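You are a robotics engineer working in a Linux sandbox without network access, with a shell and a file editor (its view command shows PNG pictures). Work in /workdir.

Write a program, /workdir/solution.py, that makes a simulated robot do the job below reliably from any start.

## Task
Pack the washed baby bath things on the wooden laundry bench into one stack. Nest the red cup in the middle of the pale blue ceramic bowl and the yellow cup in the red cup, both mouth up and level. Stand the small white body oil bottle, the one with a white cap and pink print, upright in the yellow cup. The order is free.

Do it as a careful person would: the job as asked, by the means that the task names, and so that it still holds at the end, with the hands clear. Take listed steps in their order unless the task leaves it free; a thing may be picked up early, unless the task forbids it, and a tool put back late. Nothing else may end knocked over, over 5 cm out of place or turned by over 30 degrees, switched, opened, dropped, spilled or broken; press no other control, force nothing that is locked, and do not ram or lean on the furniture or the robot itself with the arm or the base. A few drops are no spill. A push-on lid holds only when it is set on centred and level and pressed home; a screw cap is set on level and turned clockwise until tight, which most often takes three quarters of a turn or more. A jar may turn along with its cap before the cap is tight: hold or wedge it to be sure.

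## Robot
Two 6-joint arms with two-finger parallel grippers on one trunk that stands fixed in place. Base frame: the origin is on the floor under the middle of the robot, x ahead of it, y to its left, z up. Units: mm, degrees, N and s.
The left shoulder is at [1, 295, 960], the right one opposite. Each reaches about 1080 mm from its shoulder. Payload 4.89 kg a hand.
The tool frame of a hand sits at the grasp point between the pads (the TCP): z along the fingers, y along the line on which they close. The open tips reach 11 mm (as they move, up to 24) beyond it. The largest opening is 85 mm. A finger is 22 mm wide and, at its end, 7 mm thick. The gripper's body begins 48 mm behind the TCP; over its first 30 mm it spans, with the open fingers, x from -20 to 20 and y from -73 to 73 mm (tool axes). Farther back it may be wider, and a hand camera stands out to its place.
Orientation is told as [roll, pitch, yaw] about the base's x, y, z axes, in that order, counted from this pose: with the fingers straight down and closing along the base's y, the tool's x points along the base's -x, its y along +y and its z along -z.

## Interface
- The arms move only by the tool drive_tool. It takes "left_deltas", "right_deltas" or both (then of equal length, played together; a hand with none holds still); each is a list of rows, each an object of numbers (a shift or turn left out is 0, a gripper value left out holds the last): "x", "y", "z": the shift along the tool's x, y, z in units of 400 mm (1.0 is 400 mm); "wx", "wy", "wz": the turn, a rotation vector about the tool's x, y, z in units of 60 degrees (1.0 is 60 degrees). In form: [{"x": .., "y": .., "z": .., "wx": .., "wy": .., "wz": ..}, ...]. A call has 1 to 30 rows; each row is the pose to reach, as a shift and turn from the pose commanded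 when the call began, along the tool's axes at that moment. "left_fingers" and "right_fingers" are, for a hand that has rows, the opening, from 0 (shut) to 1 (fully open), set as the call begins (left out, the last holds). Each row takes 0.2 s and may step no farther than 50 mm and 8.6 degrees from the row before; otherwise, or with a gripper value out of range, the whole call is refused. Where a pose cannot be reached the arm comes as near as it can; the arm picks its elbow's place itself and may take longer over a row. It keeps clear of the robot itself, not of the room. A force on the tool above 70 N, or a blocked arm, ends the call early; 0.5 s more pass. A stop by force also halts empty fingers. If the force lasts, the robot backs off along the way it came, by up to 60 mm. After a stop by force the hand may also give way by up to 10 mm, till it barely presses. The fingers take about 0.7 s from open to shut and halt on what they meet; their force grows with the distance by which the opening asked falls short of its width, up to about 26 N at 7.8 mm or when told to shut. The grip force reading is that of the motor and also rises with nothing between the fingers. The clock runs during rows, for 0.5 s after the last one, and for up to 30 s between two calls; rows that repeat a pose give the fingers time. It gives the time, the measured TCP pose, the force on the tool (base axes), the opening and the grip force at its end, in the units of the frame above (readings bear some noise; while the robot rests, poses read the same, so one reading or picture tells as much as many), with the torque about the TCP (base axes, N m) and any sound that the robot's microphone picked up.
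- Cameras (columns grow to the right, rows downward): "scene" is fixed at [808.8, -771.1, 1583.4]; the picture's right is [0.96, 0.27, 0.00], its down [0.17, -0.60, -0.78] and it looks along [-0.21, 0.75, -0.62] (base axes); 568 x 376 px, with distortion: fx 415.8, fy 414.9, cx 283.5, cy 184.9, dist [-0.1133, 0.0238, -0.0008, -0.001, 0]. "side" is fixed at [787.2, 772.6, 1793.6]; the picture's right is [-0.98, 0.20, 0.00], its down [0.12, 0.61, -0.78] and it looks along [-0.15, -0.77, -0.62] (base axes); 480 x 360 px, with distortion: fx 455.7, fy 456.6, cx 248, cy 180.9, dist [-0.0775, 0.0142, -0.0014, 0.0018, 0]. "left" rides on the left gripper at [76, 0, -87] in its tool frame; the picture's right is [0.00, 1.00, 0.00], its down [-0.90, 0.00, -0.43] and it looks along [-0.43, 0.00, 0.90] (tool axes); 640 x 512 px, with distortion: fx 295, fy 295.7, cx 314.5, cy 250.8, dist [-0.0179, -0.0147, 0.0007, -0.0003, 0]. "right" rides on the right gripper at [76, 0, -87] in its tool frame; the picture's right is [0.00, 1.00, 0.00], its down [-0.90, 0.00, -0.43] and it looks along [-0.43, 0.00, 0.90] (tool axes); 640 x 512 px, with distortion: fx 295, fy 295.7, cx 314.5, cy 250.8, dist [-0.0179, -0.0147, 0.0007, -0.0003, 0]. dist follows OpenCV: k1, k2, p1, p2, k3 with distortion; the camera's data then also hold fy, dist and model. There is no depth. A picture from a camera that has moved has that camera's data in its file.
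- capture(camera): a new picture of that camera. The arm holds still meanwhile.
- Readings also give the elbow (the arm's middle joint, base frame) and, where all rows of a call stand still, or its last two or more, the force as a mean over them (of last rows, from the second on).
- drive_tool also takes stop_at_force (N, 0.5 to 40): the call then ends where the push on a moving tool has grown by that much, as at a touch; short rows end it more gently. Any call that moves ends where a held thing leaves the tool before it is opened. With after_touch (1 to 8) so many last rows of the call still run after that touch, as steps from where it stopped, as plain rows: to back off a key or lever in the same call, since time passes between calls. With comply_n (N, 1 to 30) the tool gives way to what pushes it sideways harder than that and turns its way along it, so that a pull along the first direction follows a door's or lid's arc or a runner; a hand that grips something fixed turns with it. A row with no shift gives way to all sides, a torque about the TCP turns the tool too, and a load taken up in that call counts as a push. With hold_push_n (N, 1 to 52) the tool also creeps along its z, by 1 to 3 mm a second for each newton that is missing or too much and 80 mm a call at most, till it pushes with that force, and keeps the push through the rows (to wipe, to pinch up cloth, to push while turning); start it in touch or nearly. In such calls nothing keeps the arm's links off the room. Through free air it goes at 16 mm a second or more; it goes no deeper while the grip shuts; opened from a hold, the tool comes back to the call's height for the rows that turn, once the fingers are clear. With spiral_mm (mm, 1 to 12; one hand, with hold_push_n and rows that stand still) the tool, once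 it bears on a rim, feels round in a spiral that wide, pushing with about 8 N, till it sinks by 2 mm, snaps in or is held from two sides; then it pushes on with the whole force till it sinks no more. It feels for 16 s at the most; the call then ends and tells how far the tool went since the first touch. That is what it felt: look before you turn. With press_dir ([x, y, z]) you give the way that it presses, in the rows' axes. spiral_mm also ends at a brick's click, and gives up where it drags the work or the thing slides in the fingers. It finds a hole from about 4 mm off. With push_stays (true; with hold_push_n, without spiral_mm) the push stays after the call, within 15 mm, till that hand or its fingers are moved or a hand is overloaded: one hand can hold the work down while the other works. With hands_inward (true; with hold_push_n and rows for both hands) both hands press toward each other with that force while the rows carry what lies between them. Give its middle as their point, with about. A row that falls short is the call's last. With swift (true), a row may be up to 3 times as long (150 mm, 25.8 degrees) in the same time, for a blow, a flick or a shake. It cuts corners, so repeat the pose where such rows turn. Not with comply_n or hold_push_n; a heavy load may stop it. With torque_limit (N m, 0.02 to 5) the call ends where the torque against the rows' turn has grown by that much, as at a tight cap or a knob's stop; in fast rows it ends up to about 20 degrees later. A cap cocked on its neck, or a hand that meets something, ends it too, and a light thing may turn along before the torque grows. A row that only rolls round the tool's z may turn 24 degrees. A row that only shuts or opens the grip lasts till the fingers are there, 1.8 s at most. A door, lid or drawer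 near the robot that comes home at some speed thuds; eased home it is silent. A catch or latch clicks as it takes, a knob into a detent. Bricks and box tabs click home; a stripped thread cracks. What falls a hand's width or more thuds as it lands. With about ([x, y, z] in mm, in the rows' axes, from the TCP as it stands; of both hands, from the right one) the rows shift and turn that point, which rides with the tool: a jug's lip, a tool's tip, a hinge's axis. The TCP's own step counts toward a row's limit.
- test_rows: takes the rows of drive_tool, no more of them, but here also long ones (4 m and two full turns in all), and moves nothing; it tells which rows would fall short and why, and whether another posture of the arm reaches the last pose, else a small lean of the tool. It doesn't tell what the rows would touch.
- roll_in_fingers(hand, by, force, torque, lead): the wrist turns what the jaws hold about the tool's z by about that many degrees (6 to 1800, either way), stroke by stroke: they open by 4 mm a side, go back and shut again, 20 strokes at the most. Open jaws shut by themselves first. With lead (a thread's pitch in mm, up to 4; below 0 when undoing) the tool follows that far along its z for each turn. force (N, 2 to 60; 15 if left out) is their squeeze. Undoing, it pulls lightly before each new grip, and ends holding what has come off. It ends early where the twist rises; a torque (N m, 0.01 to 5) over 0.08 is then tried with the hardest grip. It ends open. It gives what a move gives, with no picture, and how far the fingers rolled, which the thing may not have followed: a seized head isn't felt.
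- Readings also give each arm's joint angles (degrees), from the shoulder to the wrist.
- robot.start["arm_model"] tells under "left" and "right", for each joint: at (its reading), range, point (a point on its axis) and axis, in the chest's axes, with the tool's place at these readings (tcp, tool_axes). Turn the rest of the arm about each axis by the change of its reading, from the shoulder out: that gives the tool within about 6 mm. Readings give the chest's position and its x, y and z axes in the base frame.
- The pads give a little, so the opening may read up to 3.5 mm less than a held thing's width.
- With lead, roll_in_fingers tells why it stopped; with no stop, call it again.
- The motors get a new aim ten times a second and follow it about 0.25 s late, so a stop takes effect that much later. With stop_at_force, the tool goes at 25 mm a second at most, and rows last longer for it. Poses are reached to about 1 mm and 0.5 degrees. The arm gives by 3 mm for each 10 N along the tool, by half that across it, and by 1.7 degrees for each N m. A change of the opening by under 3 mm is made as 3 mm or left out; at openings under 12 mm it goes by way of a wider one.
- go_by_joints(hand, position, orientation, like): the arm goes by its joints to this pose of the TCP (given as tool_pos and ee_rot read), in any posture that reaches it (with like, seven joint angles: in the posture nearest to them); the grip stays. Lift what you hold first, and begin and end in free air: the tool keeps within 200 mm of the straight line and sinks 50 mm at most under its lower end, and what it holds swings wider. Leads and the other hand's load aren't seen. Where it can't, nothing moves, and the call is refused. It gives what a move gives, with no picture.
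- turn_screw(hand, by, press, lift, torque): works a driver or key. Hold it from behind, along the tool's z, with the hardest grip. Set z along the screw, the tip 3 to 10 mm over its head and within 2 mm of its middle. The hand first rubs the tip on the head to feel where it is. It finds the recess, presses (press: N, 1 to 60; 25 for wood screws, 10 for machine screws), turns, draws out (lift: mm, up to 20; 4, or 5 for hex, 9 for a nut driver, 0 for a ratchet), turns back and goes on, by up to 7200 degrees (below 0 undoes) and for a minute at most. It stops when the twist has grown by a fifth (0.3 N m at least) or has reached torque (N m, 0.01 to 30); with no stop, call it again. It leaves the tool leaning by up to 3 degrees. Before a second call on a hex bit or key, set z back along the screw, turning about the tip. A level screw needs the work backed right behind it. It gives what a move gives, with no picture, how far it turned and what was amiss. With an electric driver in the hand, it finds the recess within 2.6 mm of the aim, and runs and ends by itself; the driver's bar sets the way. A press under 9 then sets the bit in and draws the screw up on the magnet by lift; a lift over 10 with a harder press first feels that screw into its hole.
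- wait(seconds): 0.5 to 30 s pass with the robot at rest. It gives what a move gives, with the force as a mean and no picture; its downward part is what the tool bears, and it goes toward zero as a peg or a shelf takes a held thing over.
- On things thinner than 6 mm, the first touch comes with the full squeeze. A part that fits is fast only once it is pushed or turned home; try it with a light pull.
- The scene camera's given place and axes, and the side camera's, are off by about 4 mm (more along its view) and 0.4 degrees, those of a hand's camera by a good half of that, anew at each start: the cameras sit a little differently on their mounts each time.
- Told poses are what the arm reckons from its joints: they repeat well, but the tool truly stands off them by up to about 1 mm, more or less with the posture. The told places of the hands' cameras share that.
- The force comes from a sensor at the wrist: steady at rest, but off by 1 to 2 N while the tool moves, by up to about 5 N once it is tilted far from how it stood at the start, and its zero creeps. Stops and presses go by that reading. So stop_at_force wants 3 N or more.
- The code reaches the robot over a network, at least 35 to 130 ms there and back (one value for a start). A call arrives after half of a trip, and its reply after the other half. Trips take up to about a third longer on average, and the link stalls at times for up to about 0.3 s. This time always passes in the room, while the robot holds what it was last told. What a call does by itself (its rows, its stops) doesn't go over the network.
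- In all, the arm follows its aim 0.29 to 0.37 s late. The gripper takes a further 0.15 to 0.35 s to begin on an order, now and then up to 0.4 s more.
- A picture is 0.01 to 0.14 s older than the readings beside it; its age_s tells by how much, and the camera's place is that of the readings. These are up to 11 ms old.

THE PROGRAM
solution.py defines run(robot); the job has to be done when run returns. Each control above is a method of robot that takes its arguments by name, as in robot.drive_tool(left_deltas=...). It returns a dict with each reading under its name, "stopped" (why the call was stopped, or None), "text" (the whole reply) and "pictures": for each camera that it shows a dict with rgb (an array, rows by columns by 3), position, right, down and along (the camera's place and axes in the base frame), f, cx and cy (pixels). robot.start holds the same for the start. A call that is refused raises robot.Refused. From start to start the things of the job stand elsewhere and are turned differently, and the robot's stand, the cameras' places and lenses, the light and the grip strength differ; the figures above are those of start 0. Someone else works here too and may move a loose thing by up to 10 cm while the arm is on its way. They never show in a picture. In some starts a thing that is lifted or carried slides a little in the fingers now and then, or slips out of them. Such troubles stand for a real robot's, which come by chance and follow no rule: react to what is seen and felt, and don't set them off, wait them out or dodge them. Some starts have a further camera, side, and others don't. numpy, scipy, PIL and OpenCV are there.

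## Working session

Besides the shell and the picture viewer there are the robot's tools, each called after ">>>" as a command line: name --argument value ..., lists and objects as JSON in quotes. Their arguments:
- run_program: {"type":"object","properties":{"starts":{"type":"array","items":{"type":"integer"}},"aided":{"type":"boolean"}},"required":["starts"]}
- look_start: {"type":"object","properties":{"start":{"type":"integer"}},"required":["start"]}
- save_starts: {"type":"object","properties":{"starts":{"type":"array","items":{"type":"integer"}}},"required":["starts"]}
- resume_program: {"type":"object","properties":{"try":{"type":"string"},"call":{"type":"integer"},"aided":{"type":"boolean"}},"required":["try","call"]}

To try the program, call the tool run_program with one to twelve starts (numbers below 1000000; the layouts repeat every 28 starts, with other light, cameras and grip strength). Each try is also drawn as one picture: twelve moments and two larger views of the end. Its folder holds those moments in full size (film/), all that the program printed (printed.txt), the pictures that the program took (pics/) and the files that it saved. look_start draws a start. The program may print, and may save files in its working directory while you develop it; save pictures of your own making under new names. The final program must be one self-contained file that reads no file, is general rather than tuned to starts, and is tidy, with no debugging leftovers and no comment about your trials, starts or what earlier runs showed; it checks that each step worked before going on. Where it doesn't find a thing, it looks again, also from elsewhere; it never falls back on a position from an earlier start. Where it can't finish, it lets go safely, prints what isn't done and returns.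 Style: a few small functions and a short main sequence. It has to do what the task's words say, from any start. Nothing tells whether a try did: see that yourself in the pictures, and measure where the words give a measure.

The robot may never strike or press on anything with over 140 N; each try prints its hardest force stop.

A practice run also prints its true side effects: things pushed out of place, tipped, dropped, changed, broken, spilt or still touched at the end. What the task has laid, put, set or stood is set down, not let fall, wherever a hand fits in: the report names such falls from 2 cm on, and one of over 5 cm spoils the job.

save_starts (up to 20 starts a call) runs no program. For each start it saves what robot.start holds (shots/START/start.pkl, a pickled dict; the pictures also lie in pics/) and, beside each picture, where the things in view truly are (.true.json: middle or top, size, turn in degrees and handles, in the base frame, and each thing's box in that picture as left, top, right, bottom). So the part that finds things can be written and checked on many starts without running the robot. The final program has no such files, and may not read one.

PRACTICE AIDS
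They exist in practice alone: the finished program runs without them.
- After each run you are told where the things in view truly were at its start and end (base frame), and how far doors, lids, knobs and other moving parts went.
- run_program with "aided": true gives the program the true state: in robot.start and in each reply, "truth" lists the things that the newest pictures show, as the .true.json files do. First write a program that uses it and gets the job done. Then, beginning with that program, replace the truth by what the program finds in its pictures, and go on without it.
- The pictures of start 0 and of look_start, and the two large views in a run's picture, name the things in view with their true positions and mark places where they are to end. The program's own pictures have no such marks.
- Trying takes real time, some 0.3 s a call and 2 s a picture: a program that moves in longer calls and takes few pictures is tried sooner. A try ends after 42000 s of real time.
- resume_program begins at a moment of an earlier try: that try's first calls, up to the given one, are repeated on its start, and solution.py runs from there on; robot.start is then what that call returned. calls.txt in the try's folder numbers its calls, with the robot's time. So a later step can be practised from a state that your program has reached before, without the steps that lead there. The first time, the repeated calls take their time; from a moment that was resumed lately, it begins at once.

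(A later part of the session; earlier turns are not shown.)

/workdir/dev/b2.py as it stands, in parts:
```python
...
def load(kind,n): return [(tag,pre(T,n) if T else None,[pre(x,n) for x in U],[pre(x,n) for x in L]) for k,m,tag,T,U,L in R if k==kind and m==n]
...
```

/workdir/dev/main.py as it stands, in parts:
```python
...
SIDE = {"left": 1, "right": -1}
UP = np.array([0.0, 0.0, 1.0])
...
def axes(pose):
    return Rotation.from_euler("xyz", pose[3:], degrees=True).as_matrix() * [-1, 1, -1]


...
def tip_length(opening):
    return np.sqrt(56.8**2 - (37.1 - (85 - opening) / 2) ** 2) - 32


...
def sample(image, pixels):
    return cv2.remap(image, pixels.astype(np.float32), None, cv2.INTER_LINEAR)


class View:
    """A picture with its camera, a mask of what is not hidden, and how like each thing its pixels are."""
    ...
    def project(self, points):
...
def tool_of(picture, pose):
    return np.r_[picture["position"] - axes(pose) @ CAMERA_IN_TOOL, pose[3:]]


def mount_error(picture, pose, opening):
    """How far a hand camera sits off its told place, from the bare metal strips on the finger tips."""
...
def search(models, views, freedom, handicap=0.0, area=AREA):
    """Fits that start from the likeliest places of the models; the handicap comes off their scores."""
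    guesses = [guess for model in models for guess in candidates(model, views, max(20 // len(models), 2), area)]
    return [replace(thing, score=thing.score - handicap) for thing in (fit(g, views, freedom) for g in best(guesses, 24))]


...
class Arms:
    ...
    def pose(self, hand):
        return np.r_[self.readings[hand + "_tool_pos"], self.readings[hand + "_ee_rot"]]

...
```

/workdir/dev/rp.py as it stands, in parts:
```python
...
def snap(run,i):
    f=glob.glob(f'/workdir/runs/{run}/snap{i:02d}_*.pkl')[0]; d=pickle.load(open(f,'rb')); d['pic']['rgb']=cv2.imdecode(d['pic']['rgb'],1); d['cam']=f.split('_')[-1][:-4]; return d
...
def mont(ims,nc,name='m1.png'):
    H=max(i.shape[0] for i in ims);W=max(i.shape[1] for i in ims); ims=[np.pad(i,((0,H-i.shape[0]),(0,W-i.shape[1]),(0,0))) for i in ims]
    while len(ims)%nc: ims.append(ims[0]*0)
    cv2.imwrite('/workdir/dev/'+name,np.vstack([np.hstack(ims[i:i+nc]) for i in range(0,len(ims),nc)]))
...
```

```bash
cd /workdir; sed -n 338,580p dev/main.py
```

```text
    """Draw the thing's outline onto the edges in the views, from coarse to fine."""
    for spread in np.geomspace(reach, 0.7, 12):
        stiffness, pull = 0.3 * np.eye(len(freedom)), np.zeros(len(freedom))
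        for view in views:
            sigma = max(spread * view.scale(thing.middle), 1.5)
            points, normals, offsets, _, sharp = edges(view, thing, nested, 2.5 * sigma)
            belief = sharp**3 * np.exp(-0.5 * (offsets / sigma) ** 2)
            target = belief @ offsets / (belief.sum(1) + 1e-9)
            weight = belief.max(1) / (belief.max(1) + 0.02)
            motion = freedom[:, None, :3] + np.cross(freedom[:, None, 3:] / 40, points - thing.middle)
            slope = ((view.project(points + motion) - view.project(points)) * normals).sum(2)
            stiffness += (slope * weight) @ slope.T
            pull += (slope * weight) @ target
        thing = thing.nudged(np.linalg.solve(stiffness, pull) @ freedom)
    return scored(thing, views, nested)


def best(things, count):
    return sorted(things, key=lambda thing: -thing.score)[:count]


def posed(name, tilt=0, heading=0, rise=0):
    """The thing with its middle over the origin and its lowest point so far above the bench."""
    thing = Thing(name, np.zeros(3), Rotation.from_euler("yz", [tilt, heading], degrees=True).apply(UP))
    return replace(thing, foot=np.r_[-thing.middle[:2], BENCH + rise - thing.rings()[:, 2].min()])


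def around(places, reach):
    return np.array([np.min(places, 0)[:2] - reach, np.max(places, 0)[:2] + reach])


def candidates(model, views, count, area=AREA):
    """Shifts of the model over the bench at which all views show a patch of its colour."""
    grid = np.dstack(np.meshgrid(*[np.arange(a, b, 6.0) for a, b in area.T]))
    grid = np.dstack([grid, 0 * grid[..., 0]])
    h, r = model.height, model.radius
    if model.name == BOWL:
        core = model.rings([(h, 0.9 * r)], 9)
    else:
        core = model.rings([(0.15 * h, 0.6 * r), (0.6 * h, 0.6 * r), (0.9 * h, 0.3 * r)], 3)
    total, weight = 3 * np.log(0.15), 3
    for view in views:
        like = view.likeness[model.name]
        size = int(5 * r * view.scale(np.r_[area.mean(0), BENCH])) + 1
        patch = like * (1 - 0.55 * cv2.blur(like, (size, size)))
        for point in core:
            pixels = view.project(grid + point)
            free = sample(view.free, pixels)
            total, weight = total + free * np.log(sample(patch, pixels) + 0.15), weight + free
    merit = np.exp(total / weight)
    peaks = (merit == ndimage.maximum_filter(merit, 7)) & (merit > 0.28)
    return best([replace(model, foot=model.foot + shift, score=m) for shift, m in zip(grid[peaks], merit[peaks])], count)


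def search(models, views, freedom, handicap=0.0, area=AREA):
    """Fits that start from the likeliest places of the models; the handicap comes off their scores."""
    guesses = [guess for model in models for guess in candidates(model, views, max(20 // len(models), 2), area)]
    return [replace(thing, score=thing.score - handicap) for thing in (fit(g, views, freedom) for g in best(guesses, 24))]


def find(name, views, trail):
    """The thing standing or lying on the bench, or askew along the trail of its last carry; None if not seen."""
    (_, low), (height, high) = SHAPES[name][0][0], SHAPES[name][0][-1]
    on_side = 90 - np.degrees(max(high - low, 0) / height)
    doubt = 0.2 if name == BOTTLE else 0.1
    found = search([posed(name)], views, SLIDE)
    found += search([posed(name, on_side, heading) for heading in range(0, 360, 30)], views, SWIVEL, doubt)
    if trail:
        askew = [posed(name, *how) for how in product((20, 50, 85), range(0, 360, 45), (6, 30, 55))]
        found += search(askew, views, FREE, doubt + 0.04, around(trail, 110))
        found += search([posed(name, 180)], views, SLIDE, doubt, around(trail, 110))
    return next((thing for thing in best(found, 1) if thing.score > 0.42), None)


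def find_bowl(views, area=AREA):
    found = best(search([posed(BOWL)], views, SLIDE, area=area), 1)
    if not found or found[0].score < 0.58:
        raise Setback("the bowl is not to be seen")
    return found[0]


def find_stack(bowl, views, names):
    """The bowl and the things that sit level in the middle of it, from the bottom up."""
    stack = [bowl]
    for name in names[1:]:
        thing = fit(Thing(name, stack[-1].foot + FLOOR_THICKNESS * UP, UP), views, nested=True, reach=4)
        if thing.score < 0.12 or apart(thing, stack[-1]) > (14 if name == BOTTLE else 7):
            break
        stack.append(thing)
    while len(stack) > 1 and (stack[-1].score < 0.5 or fit(stack[-1], views, FREE, nested=True, reach=2).tilt > 14):
        stack.pop()
    return stack


def find_all(views, trails):
    """The stack and the loose things; what has fallen onto the stack is masked to see what is under it."""
    bowl, names, loose = find_bowl(views), list(STACK), []
    while len(stack := find_stack(bowl, views, names)) < len(names):
        name = names.pop()
        if thing := find(name, views, trails.get(name)):
            loose.append(thing)
            for view in views if apart(thing, bowl) < bowl.radius else []:
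                view.hide(thing.rings())
    return stack, loose


# ---------------------------------------------------------------- the room over the bench

def surface(view, others):
    """The place that each pixel shows, by matching with views from nearby; NaN where that is unsure."""
    def window(image):
        return cv2.blur(image, (7, 7))

    def texture(v):
        return np.log(v.rgb[..., 0] + 20) + np.log(v.rgb[..., 2] + 20)

    rays = view.rays()
    rays = rays / np.maximum(-rays[..., 2:], 0.2)
    own, textures = texture(view), [texture(other) for other in others]
    mean = window(own)
    spread = window(own * own) - mean * mean
    levels, matches = np.arange(BENCH - 18, BENCH + 270, 6, np.float32), []
    for level in levels:
        places, match = view.origin + rays * (view.origin[2] - level), 1
        for other, image in zip(others, textures):
            pixels = other.project(places)
            warped = sample(image, pixels)
            middle = window(warped)
            alike = 2 * (window(own * warped) - mean * middle) / (spread + window(warped * warped) - middle**2 + 6e-4)
            match = np.minimum(match, alike * (window(sample(other.free, pixels)) > 0.99))
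        matches.append(np.uint8(100 * np.clip(match, 0, 1)))
    index, top = np.argmax(matches, 0), np.max(matches, 0)
    rival = np.max([match * (np.abs(index - i) > 4) for i, match in enumerate(matches)], 0)
    sure = (top > 60) & (top > rival + 10) & (cv2.erode(view.free, np.ones((13, 13))) > 0)
    index = cv2.filterSpeckles(np.where(sure, index, -9).astype(np.int16), -9, 50, 1)[0]
    return view.origin + rays * np.where(index >= 0, view.origin[2] - levels[index], np.nan)[..., None]


def confirmed(places, view, seen):
    """The places, less those through which another view sees something lower."""
    points = places[np.isfinite(places[..., 2])]
    column, row = view.project(points).round().astype(int).T
    heights = np.pad(seen[..., 2], 1, constant_values=np.nan)
    lower = [heights[np.clip(row + 1 + i, 0, heights.shape[0] - 1), np.clip(column + 1 + j, 0, heights.shape[1] - 1)] < points[:, 2] - 25
             for i, j in product((-4, 0, 4), repeat=2)]
    return points[np.sum(lower, 0) < 5]


def distances(cells):
    """Each cell's distance, in cells, from the nearest marked one."""
    flat = np.array([cv2.distanceTransform(np.uint8(~layer), cv2.DIST_L2, 0) for layer in np.moveaxis(cells, 2, 0)])
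    squares, levels = np.minimum(flat, 200) ** 2, np.arange(len(flat), dtype=np.float32)[:, None, None]
    return np.sqrt(np.dstack([(squares + (levels - level) ** 2).min(0) for level in levels]))


class World:
    """The things of the job, which of them are stacked, and the distance to everything else."""

    def __init__(self, views, stack, loose, points):
        self.views, self.stacked = views, [thing.name for thing in stack]
        self.things = {thing.name: thing for thing in stack + loose}
        for thing in stack + loose:
            points = points[(thing.gap(points) > 12) | (points[:, 2] < BENCH + 10)]
        bins = [np.arange(a, b + 1, CELL) for a, b in zip([*AREA[0], BENCH - CELL / 2], [*AREA[1], BENCH + 400])]
        counts = np.float32(np.histogramdd(points, bins)[0])
        dense = (counts > 0) & (ndimage.uniform_filter(counts, 3) * 27 > 25)
        solid = np.logical_or.accumulate(dense[..., ::-1], 2)[..., ::-1]
        self.bare = solid[..., 0] & ~solid[..., 3]
        islands = ndimage.label(solid[..., 3], np.ones((3, 3)))[0]
        solid &= (solid[..., 3] & (np.bincount(islands.ravel())[islands] > 9))[..., None]
        self.field = CELL * np.where(solid, 0.5 - distances(~solid), distances(solid) - 0.5)

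    def gaps(self, points, ignore=(), hollow=(), wider=0.0):
        cells = (points - [*(AREA[0] + CELL / 2), BENCH]) / CELL
        gaps = np.minimum(ndimage.map_coordinates(self.field, cells.T, order=1, mode="nearest"), points[:, 2] - BENCH + 4)
        for name, thing in self.things.items():
            if name not in ignore:
                gaps = np.minimum(gaps, thing.gap(points, name in hollow, wider))
        return gaps

    def room(self, hand, pose, opening, load=None, **options):
        """The least distance of hand, wrist and load from anything on the bench."""
        points = hand_points(opening) if load is None else np.vstack([hand_points(opening), load.rings(count=12)])
        points = np.vstack([posture(hand, pose)[2], pose[:3] + points @ axes(pose).T])
        gaps = self.gaps(points, **options)
        return min(gaps[:3].min() - 65, gaps[3:].min())

    def free_spots(self, thing):
        """Bare places on the bench to stand the thing on, well apart, the nearest first."""
        cells = np.argwhere(ndimage.minimum_filter(ndimage.uniform_filter(self.bare * 1.0, 7), 21) > 0.15)
        spots = np.c_[AREA[0] + CELL * (cells + 0.5), np.full(len(cells), BENCH)]
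        spots = spots[self.gaps(spots + 90 * UP, [thing.name]) > 50]
        for point in replace(thing, foot=12 * UP, axis=UP).rings([(0, 0), (0, thing.radius + 5)], 8):
            spots = spots[self.gaps(spots + point, [thing.name]) > 12]
        chosen = []
        while len(spots) and len(chosen) < 10:
            chosen.append(spots[np.linalg.norm(spots - thing.middle, axis=1).argmin()])
            spots = spots[np.linalg.norm(spots - chosen[-1], axis=1) > 70]
        return chosen


# ---------------------------------------------------------------- planning

@dataclass(frozen=True, eq=False)
class Plan:
    hand: str
    grip: Grip
    load: Thing              # the thing in the tool's frame, once it is held
    cost: float
    pose: np.ndarray = None  # of the hand at the pick
    spot: np.ndarray = None  # place on the bench for the thing, or None for the stack


def cramped(room):
    return max(18 - room, 0) ** 2 / 8 if room > -2.5 else np.inf


def strain(hand, pose):
    stretch, twist, _ = posture(hand, pose)
    return max(stretch - 720, 0) / 20 + max(stretch - 795, 0) / 2 + (twist / 60) ** 2


def grasp_pose(thing, plan, turn):
    """The pose with this turn at which the thing sits in the hand as planned."""
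    pinch = plan.load.foot + plan.grip.height * plan.load.axis
    return np.r_[thing.foot + plan.grip.height * thing.axis - axes(np.r_[0, 0, 0, turn]) @ pinch, turn]


def upright_turn(load, yaw):
    """The hand's turn with this yaw at which the load is upright."""
    x, y, z = load.axis
    return np.r_[np.degrees([np.arcsin(y), np.arctan2(x, -z)]), yaw]


def setting_pose(plan, foot, yaw):
    """The pose with this yaw that stands the load, or lays it, on the given place."""
    turn = upright_turn(plan.load, yaw)
    turn[1] -= plan.grip.lays * np.copysign(90, turn[1])
    load = plan.load.in_base(np.r_[0, 0, 0, turn])
    return np.r_[foot - [*load.middle[:2], load.rings()[:, 2].min()], turn]


def holds(name):
```

```bash
cd /workdir; grep -h mount_error runs/015_*/log.txt | paste - -; cd dev; python rp.py 015_start163 0,1,9,11,19,20
```

```text
mount_error [0.8, 0.6, -3.8]	mount_error [2.6, -0.2, -3.8]
mount_error [2.0, 0.0, -3.2]	mount_error [1.8, 1.0, -0.4]
mount_error [-0.6, -3.4, -2.4]	mount_error [-0.4, 0.2, 1.4]
mount_error [0.8, 1.4, 0.0]	mount_error [-1.2, 0.6, -1.6]
mount_error [1.0, 0.8, 2.8]	mount_error [-0.4, -0.2, 2.6]
mount_error [-1.8, 0.2, 2.2]	mount_error [0.2, -2.0, 3.4]
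mount_error [3.8, 0.8, 3.6]	mount_error [1.0, -1.6, -0.4]
mount_error [0.2, 1.2, 4.8]	mount_error [-1.2, 0.8, -1.4]
mount_error [1.2, 0.4, 3.4]	mount_error [1.6, 0.4, 3.0]
mount_error [3.6, -1.2, -4.8]	mount_error [-0.4, -1.4, -5.8]
mount_error [0.0, 1.4, 6.2]	mount_error [-2.8, 2.6, 7.8]
mount_error [1.2, 2.4, 1.0]	mount_error [3.2, -1.4, -4.6]
```

View /workdir/dev/m1.png

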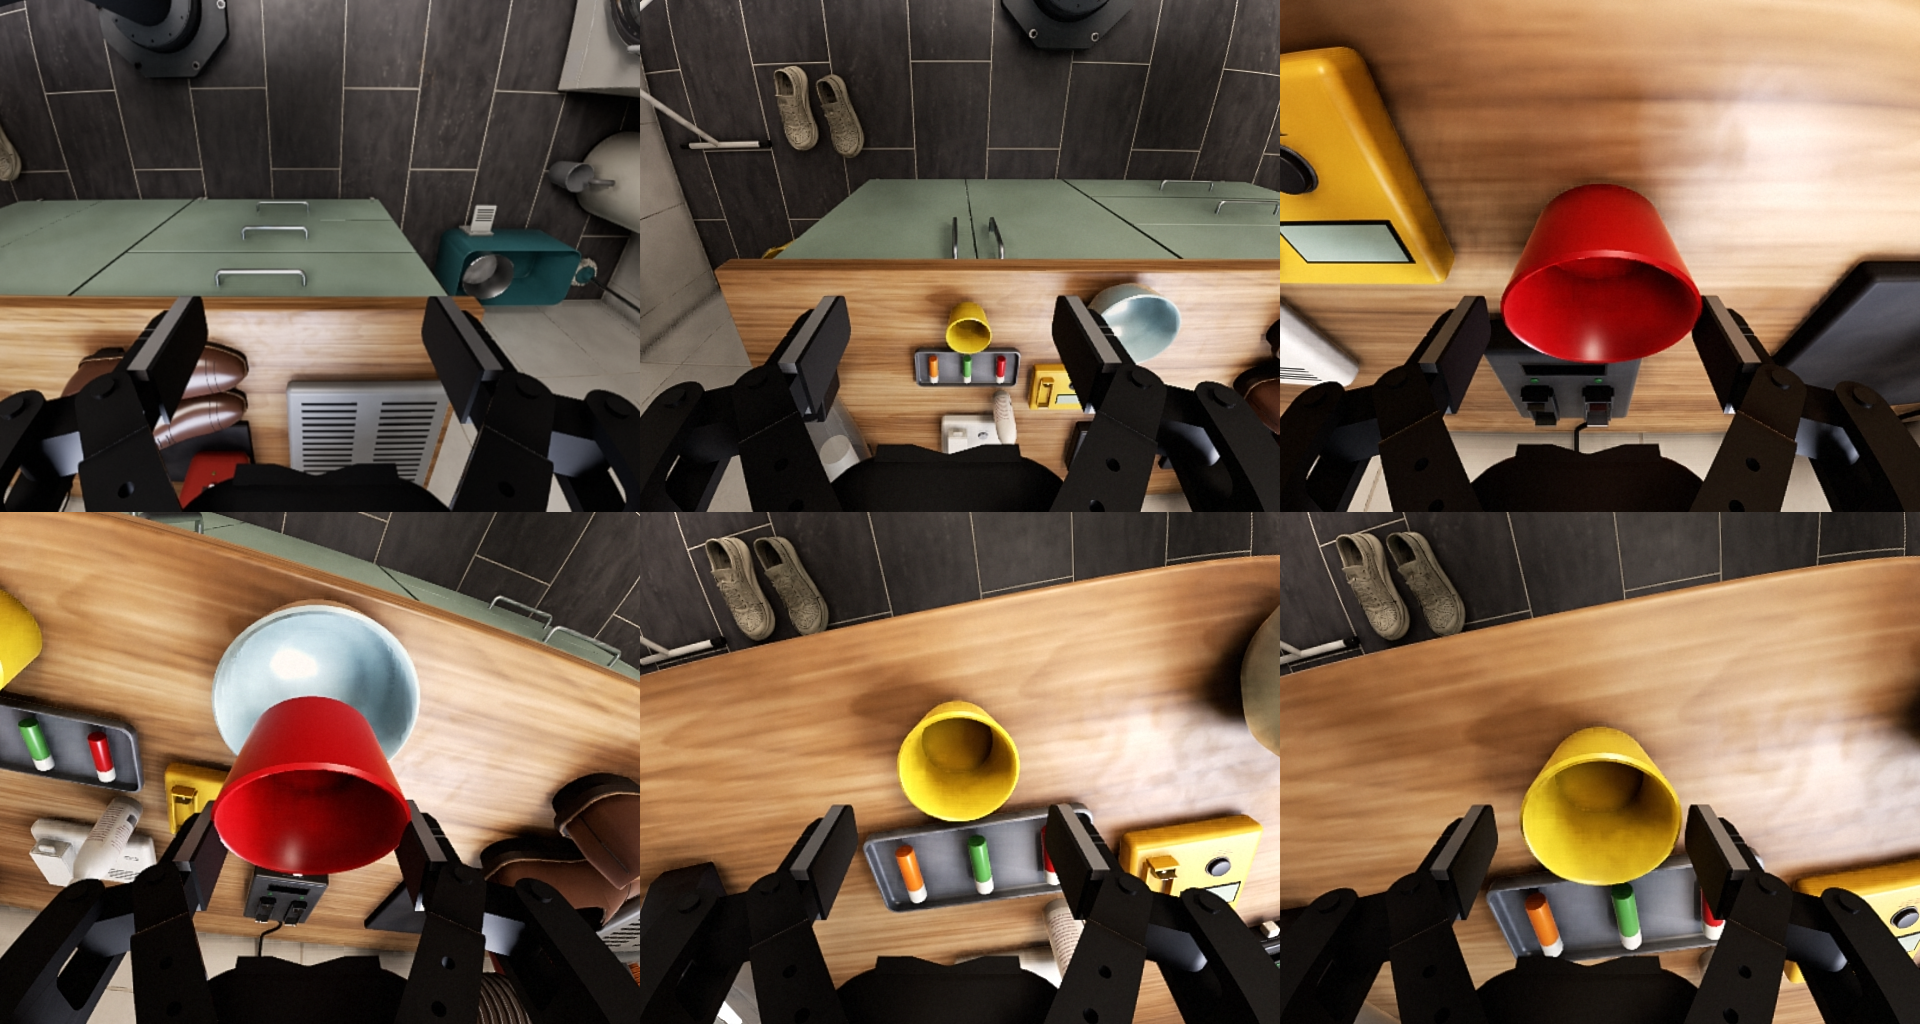

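```bash
cd /workdir/dev; cat > c1.py <<'E'
from rp import *
run=sys.argv[1]
ims=[]
for i,h in enumerate(('left','right')):
    d=snap(run,i); L=d['state']; pic=d['pic']; pose=np.r_[L[h+'_tool_pos'],L[h+'_ee_rot']]; op=L[h+'_opening']
    e=S.mount_error(pic,pose,op); print(h,e,op, pic['f'],pic['cx'],pic['cy'],pic['dist'], (np.array(pic['position'])-pose[:3])@S.axes(pose))
    low, high, back = op / 2 + 2.1, op / 2 + 7.5, S.tip_length(op) - 37
    Z=5
    im=cv2.resize(np.clip(255*(pic['rgb'][...,::-1]/255.)**0.6,0,255).astype(np.uint8),None,fx=Z,fy=Z,interpolation=cv2.INTER_CUBIC)
    for err,col in ((e,(0,0,255)),(np.zeros(3),(0,255,0))):
        v=S.View(pic,err)
        for s in (1,-1):
            P=np.array([(10.7,s*low,back),(10.7,s*high,back),(10.7,s*high,back+37),(10.7,s*low,back+37)])
            px=v.project(S.tool_of(pic,pose)[:3]+P@S.axes(pose).T)
            cv2.polylines(im,[((px+.5)*Z).astype(np.int32)],True,col,1)
    ims+= [im[280*Z:400*Z,110*Z:230*Z], im[280*Z:400*Z,400*Z:520*Z]]
mont(ims,2)
E
python c1.py 015_start163
```

```text
left [0.  1.4 6.2] 85.2 295.0 314.5 250.8 [-0.0179 -0.0147  0.0007 -0.0003  0.    ] [ 75.79761562  -1.28044816 -87.00236731]
right [-2.8  2.6  7.8] 85.2 295.0 314.5 250.8 [-0.0179 -0.0147  0.0007 -0.0003  0.    ] [ 75.7473427    0.69444903 -87.53529468]
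```

View /workdir/dev/m1.png

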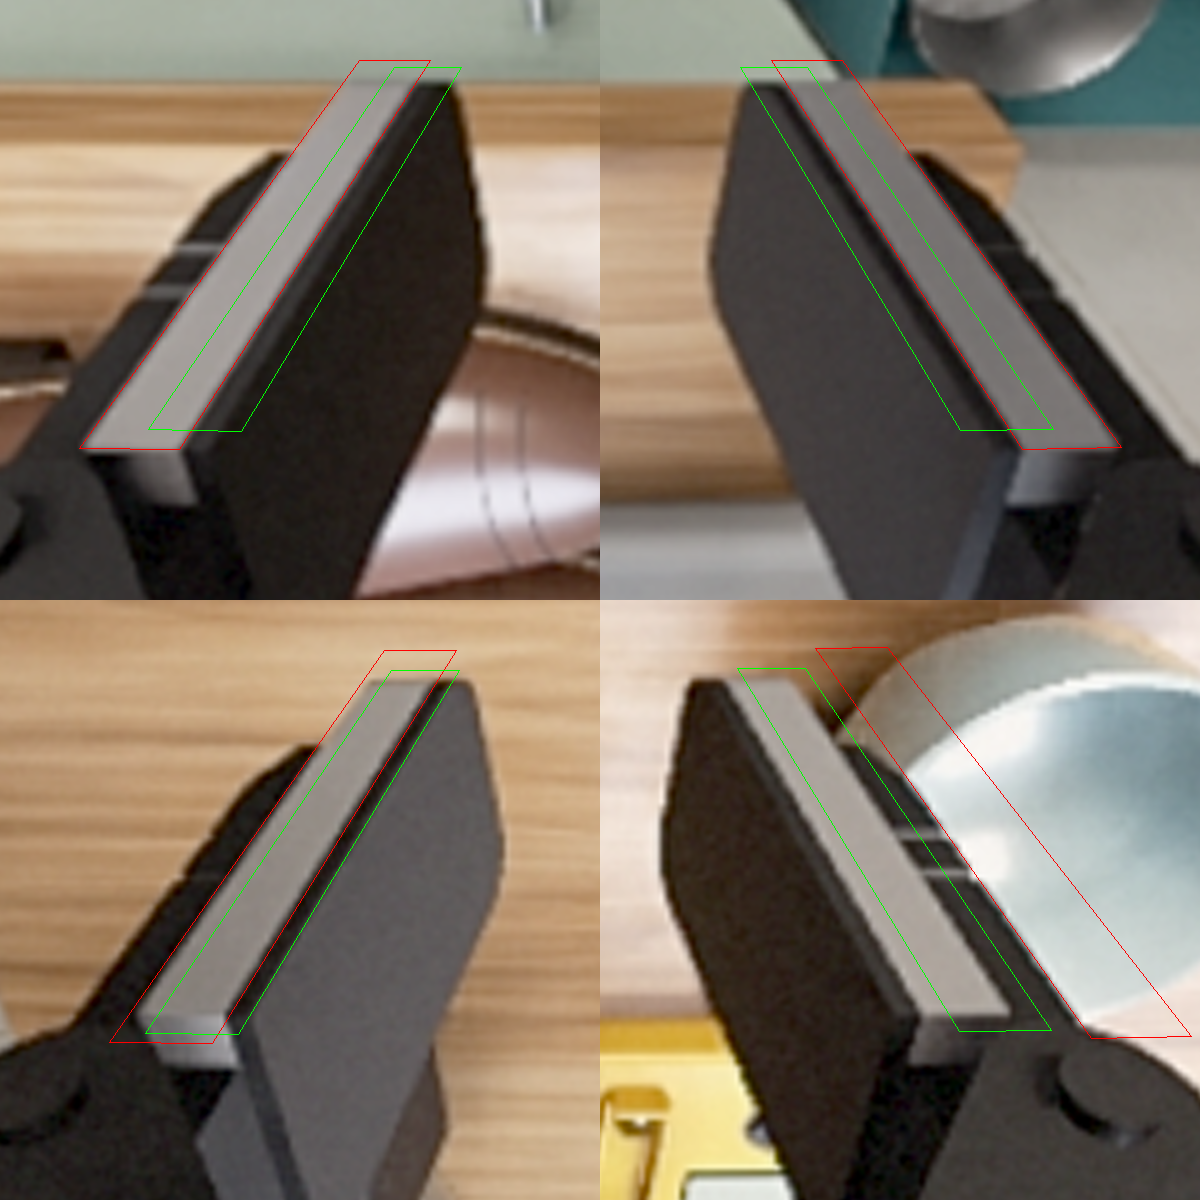

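```bash
cd /workdir/dev; cat > c2.py <<'E'
from rp import *
from main import *
import os
from multiprocessing import Pool
def new(picture, pose, opening, mode):
    low, high, back = opening / 2 + 2.1, opening / 2 + 7.5, tip_length(opening) - 37
    marks = [((10.7, s * y, z), (0, s * way, 0))
             for s in (1, -1) for y, way in ((low, 1), (high, -1)) for z in back + np.linspace(2, 17, 6)]
    marks += [((10.7, s * y, back), UP) for s in (1, -1) for y in np.linspace(low + 1, high - 1, 6)]
    spots, inward = np.array(marks).transpose(1, 0, 2) @ axes(pose).T
    view, error = View(picture), np.zeros(3)
    grey = view.rgb.mean(2)
    for pitch in (1.0, 0.2):
        trials = error + pitch * (np.indices((19, 19, 19)).reshape(3, -1).T - 9)
        places = tool_of(picture, pose)[:3] + spots - (trials @ view.axes)[:, None]
        gap = inward * (0.3 + pitch / 2)
        c = (sample(grey, view.project(places + gap)) - sample(grey, view.project(places - gap)))
        c = c.reshape(-1, 6, 6).mean(2)
        contrast = np.exp(np.log(np.maximum(c, 0) + 5).mean(1))
        error = trials[contrast.argmax()]
    return np.r_[error, contrast.max()]
def job(f):
    try: d=pickle.load(open(f,'rb'))
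    except Exception: return None
    h=f.split('_')[-1][:-4]
    if h not in SIDE: return None
    L=d['state']; op=L[h+'_opening']; pose=np.r_[L[h+'_tool_pos'],L[h+'_ee_rot']]
    if op<84 or pose[2]<1150: return None
    pic=d['pic']; 
    if pic['rgb'].ndim!=3: pic['rgb']=cv2.imdecode(pic['rgb'],1)
    return f,h,mount_error(pic,pose,op),new(pic,pose,op,0)
if __name__=='__main__':
    fs=sorted(f for f in glob.glob('/workdir/runs/01[0-9]_*/snap*.pkl') if int(re.search(r'snap(\d+)',f)[1])<22)
    print(len(fs),os.cpu_count())
    cv2.setNumThreads(1)
    with Pool(3) as p: R=[r for r in p.map(job,fs) if r]
    pickle.dump(R,open('c2.pkl','wb'))
    G={}
    for f,h,a,b in R: G.setdefault((f.split('/')[-2],h),[]).append((f,a,b))
    eo=[];en=[]
    for k,v in G.items():
        m=np.median([b[:3] for _,a,b in v],0)
        for f,a,b in v:
            eo.append(np.abs(a-m).max()); en.append(np.abs(b[:3]-m).max())
            if eo[-1]>1.5 or en[-1]>1.5: print(f[14:],m,a,b.round(1))
    print(len(eo),np.percentile(eo,[50,90,99,100]),np.percentile(en,[50,90,99,100]), np.percentile([r[3][3] for r in R],[0,1,5,50]))
E
time timeout 560 python c2.py
```

```text
1188 2
012_start123/snap05_right.pkl [ 2.4  1.6 -1.1] [6.2 4.4 6. ] [ 2.4  1.6 -1.2 61.7]
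013_start133/snap17_right.pkl [ 0.   2.6 -3. ] [4.  5.  4.4] [ 0.   2.6 -3.2 54.3]
013_start136/snap17_right.pkl [ 0.  -0.4 -3.8] [4.2 2.4 3.6] [ 0.  -0.4 -4.  48.9]
013_start136/snap19_right.pkl [ 0.  -0.4 -3.8] [4.  2.4 3.6] [ 0.  -0.4 -4.  45.2]
013_start139/snap13_right.pkl [-0.4  1.6  0.4] [3.6 4.2 7.8] [-0.6  1.6  0.4 57.4]
014_start133/snap17_right.pkl [ 0.   2.6 -3. ] [4.  5.  4.6] [ 0.   2.4 -3.  50.6]
014_start142/snap16_right.pkl [-0.2 -0.8 -0.2] [3.8 2.  7.2] [-0.4 -0.8 -0.2 59.4]
015_start159/snap00_left.pkl [-0.4 -1.4 -6. ] [3.8 0.8 3.6] [-0.4 -1.4 -6.  68.4]
015_start163/snap01_right.pkl [ 1.8  0.2 -1. ] [-2.8  2.6  7.8] [ 1.6  0.4 -1.  56. ]
015_start164/snap12_right.pkl [ 3.2 -1.4 -4.8] [7.  1.4 2.6] [ 3.2 -1.4 -4.8 55.2]
015_start164/snap14_right.pkl [ 3.2 -1.4 -4.8] [7.2 1.4 2.6] [ 3.4 -1.6 -4.8 52.9]
707 [0.2 0.2 7.4 9.6] [0.2 0.2 0.4 0.4] [36.66335678 44.57298752 48.84722023 61.57594299]
real	1m0.983s
user	1m24.552s
sys	0m29.720s
```

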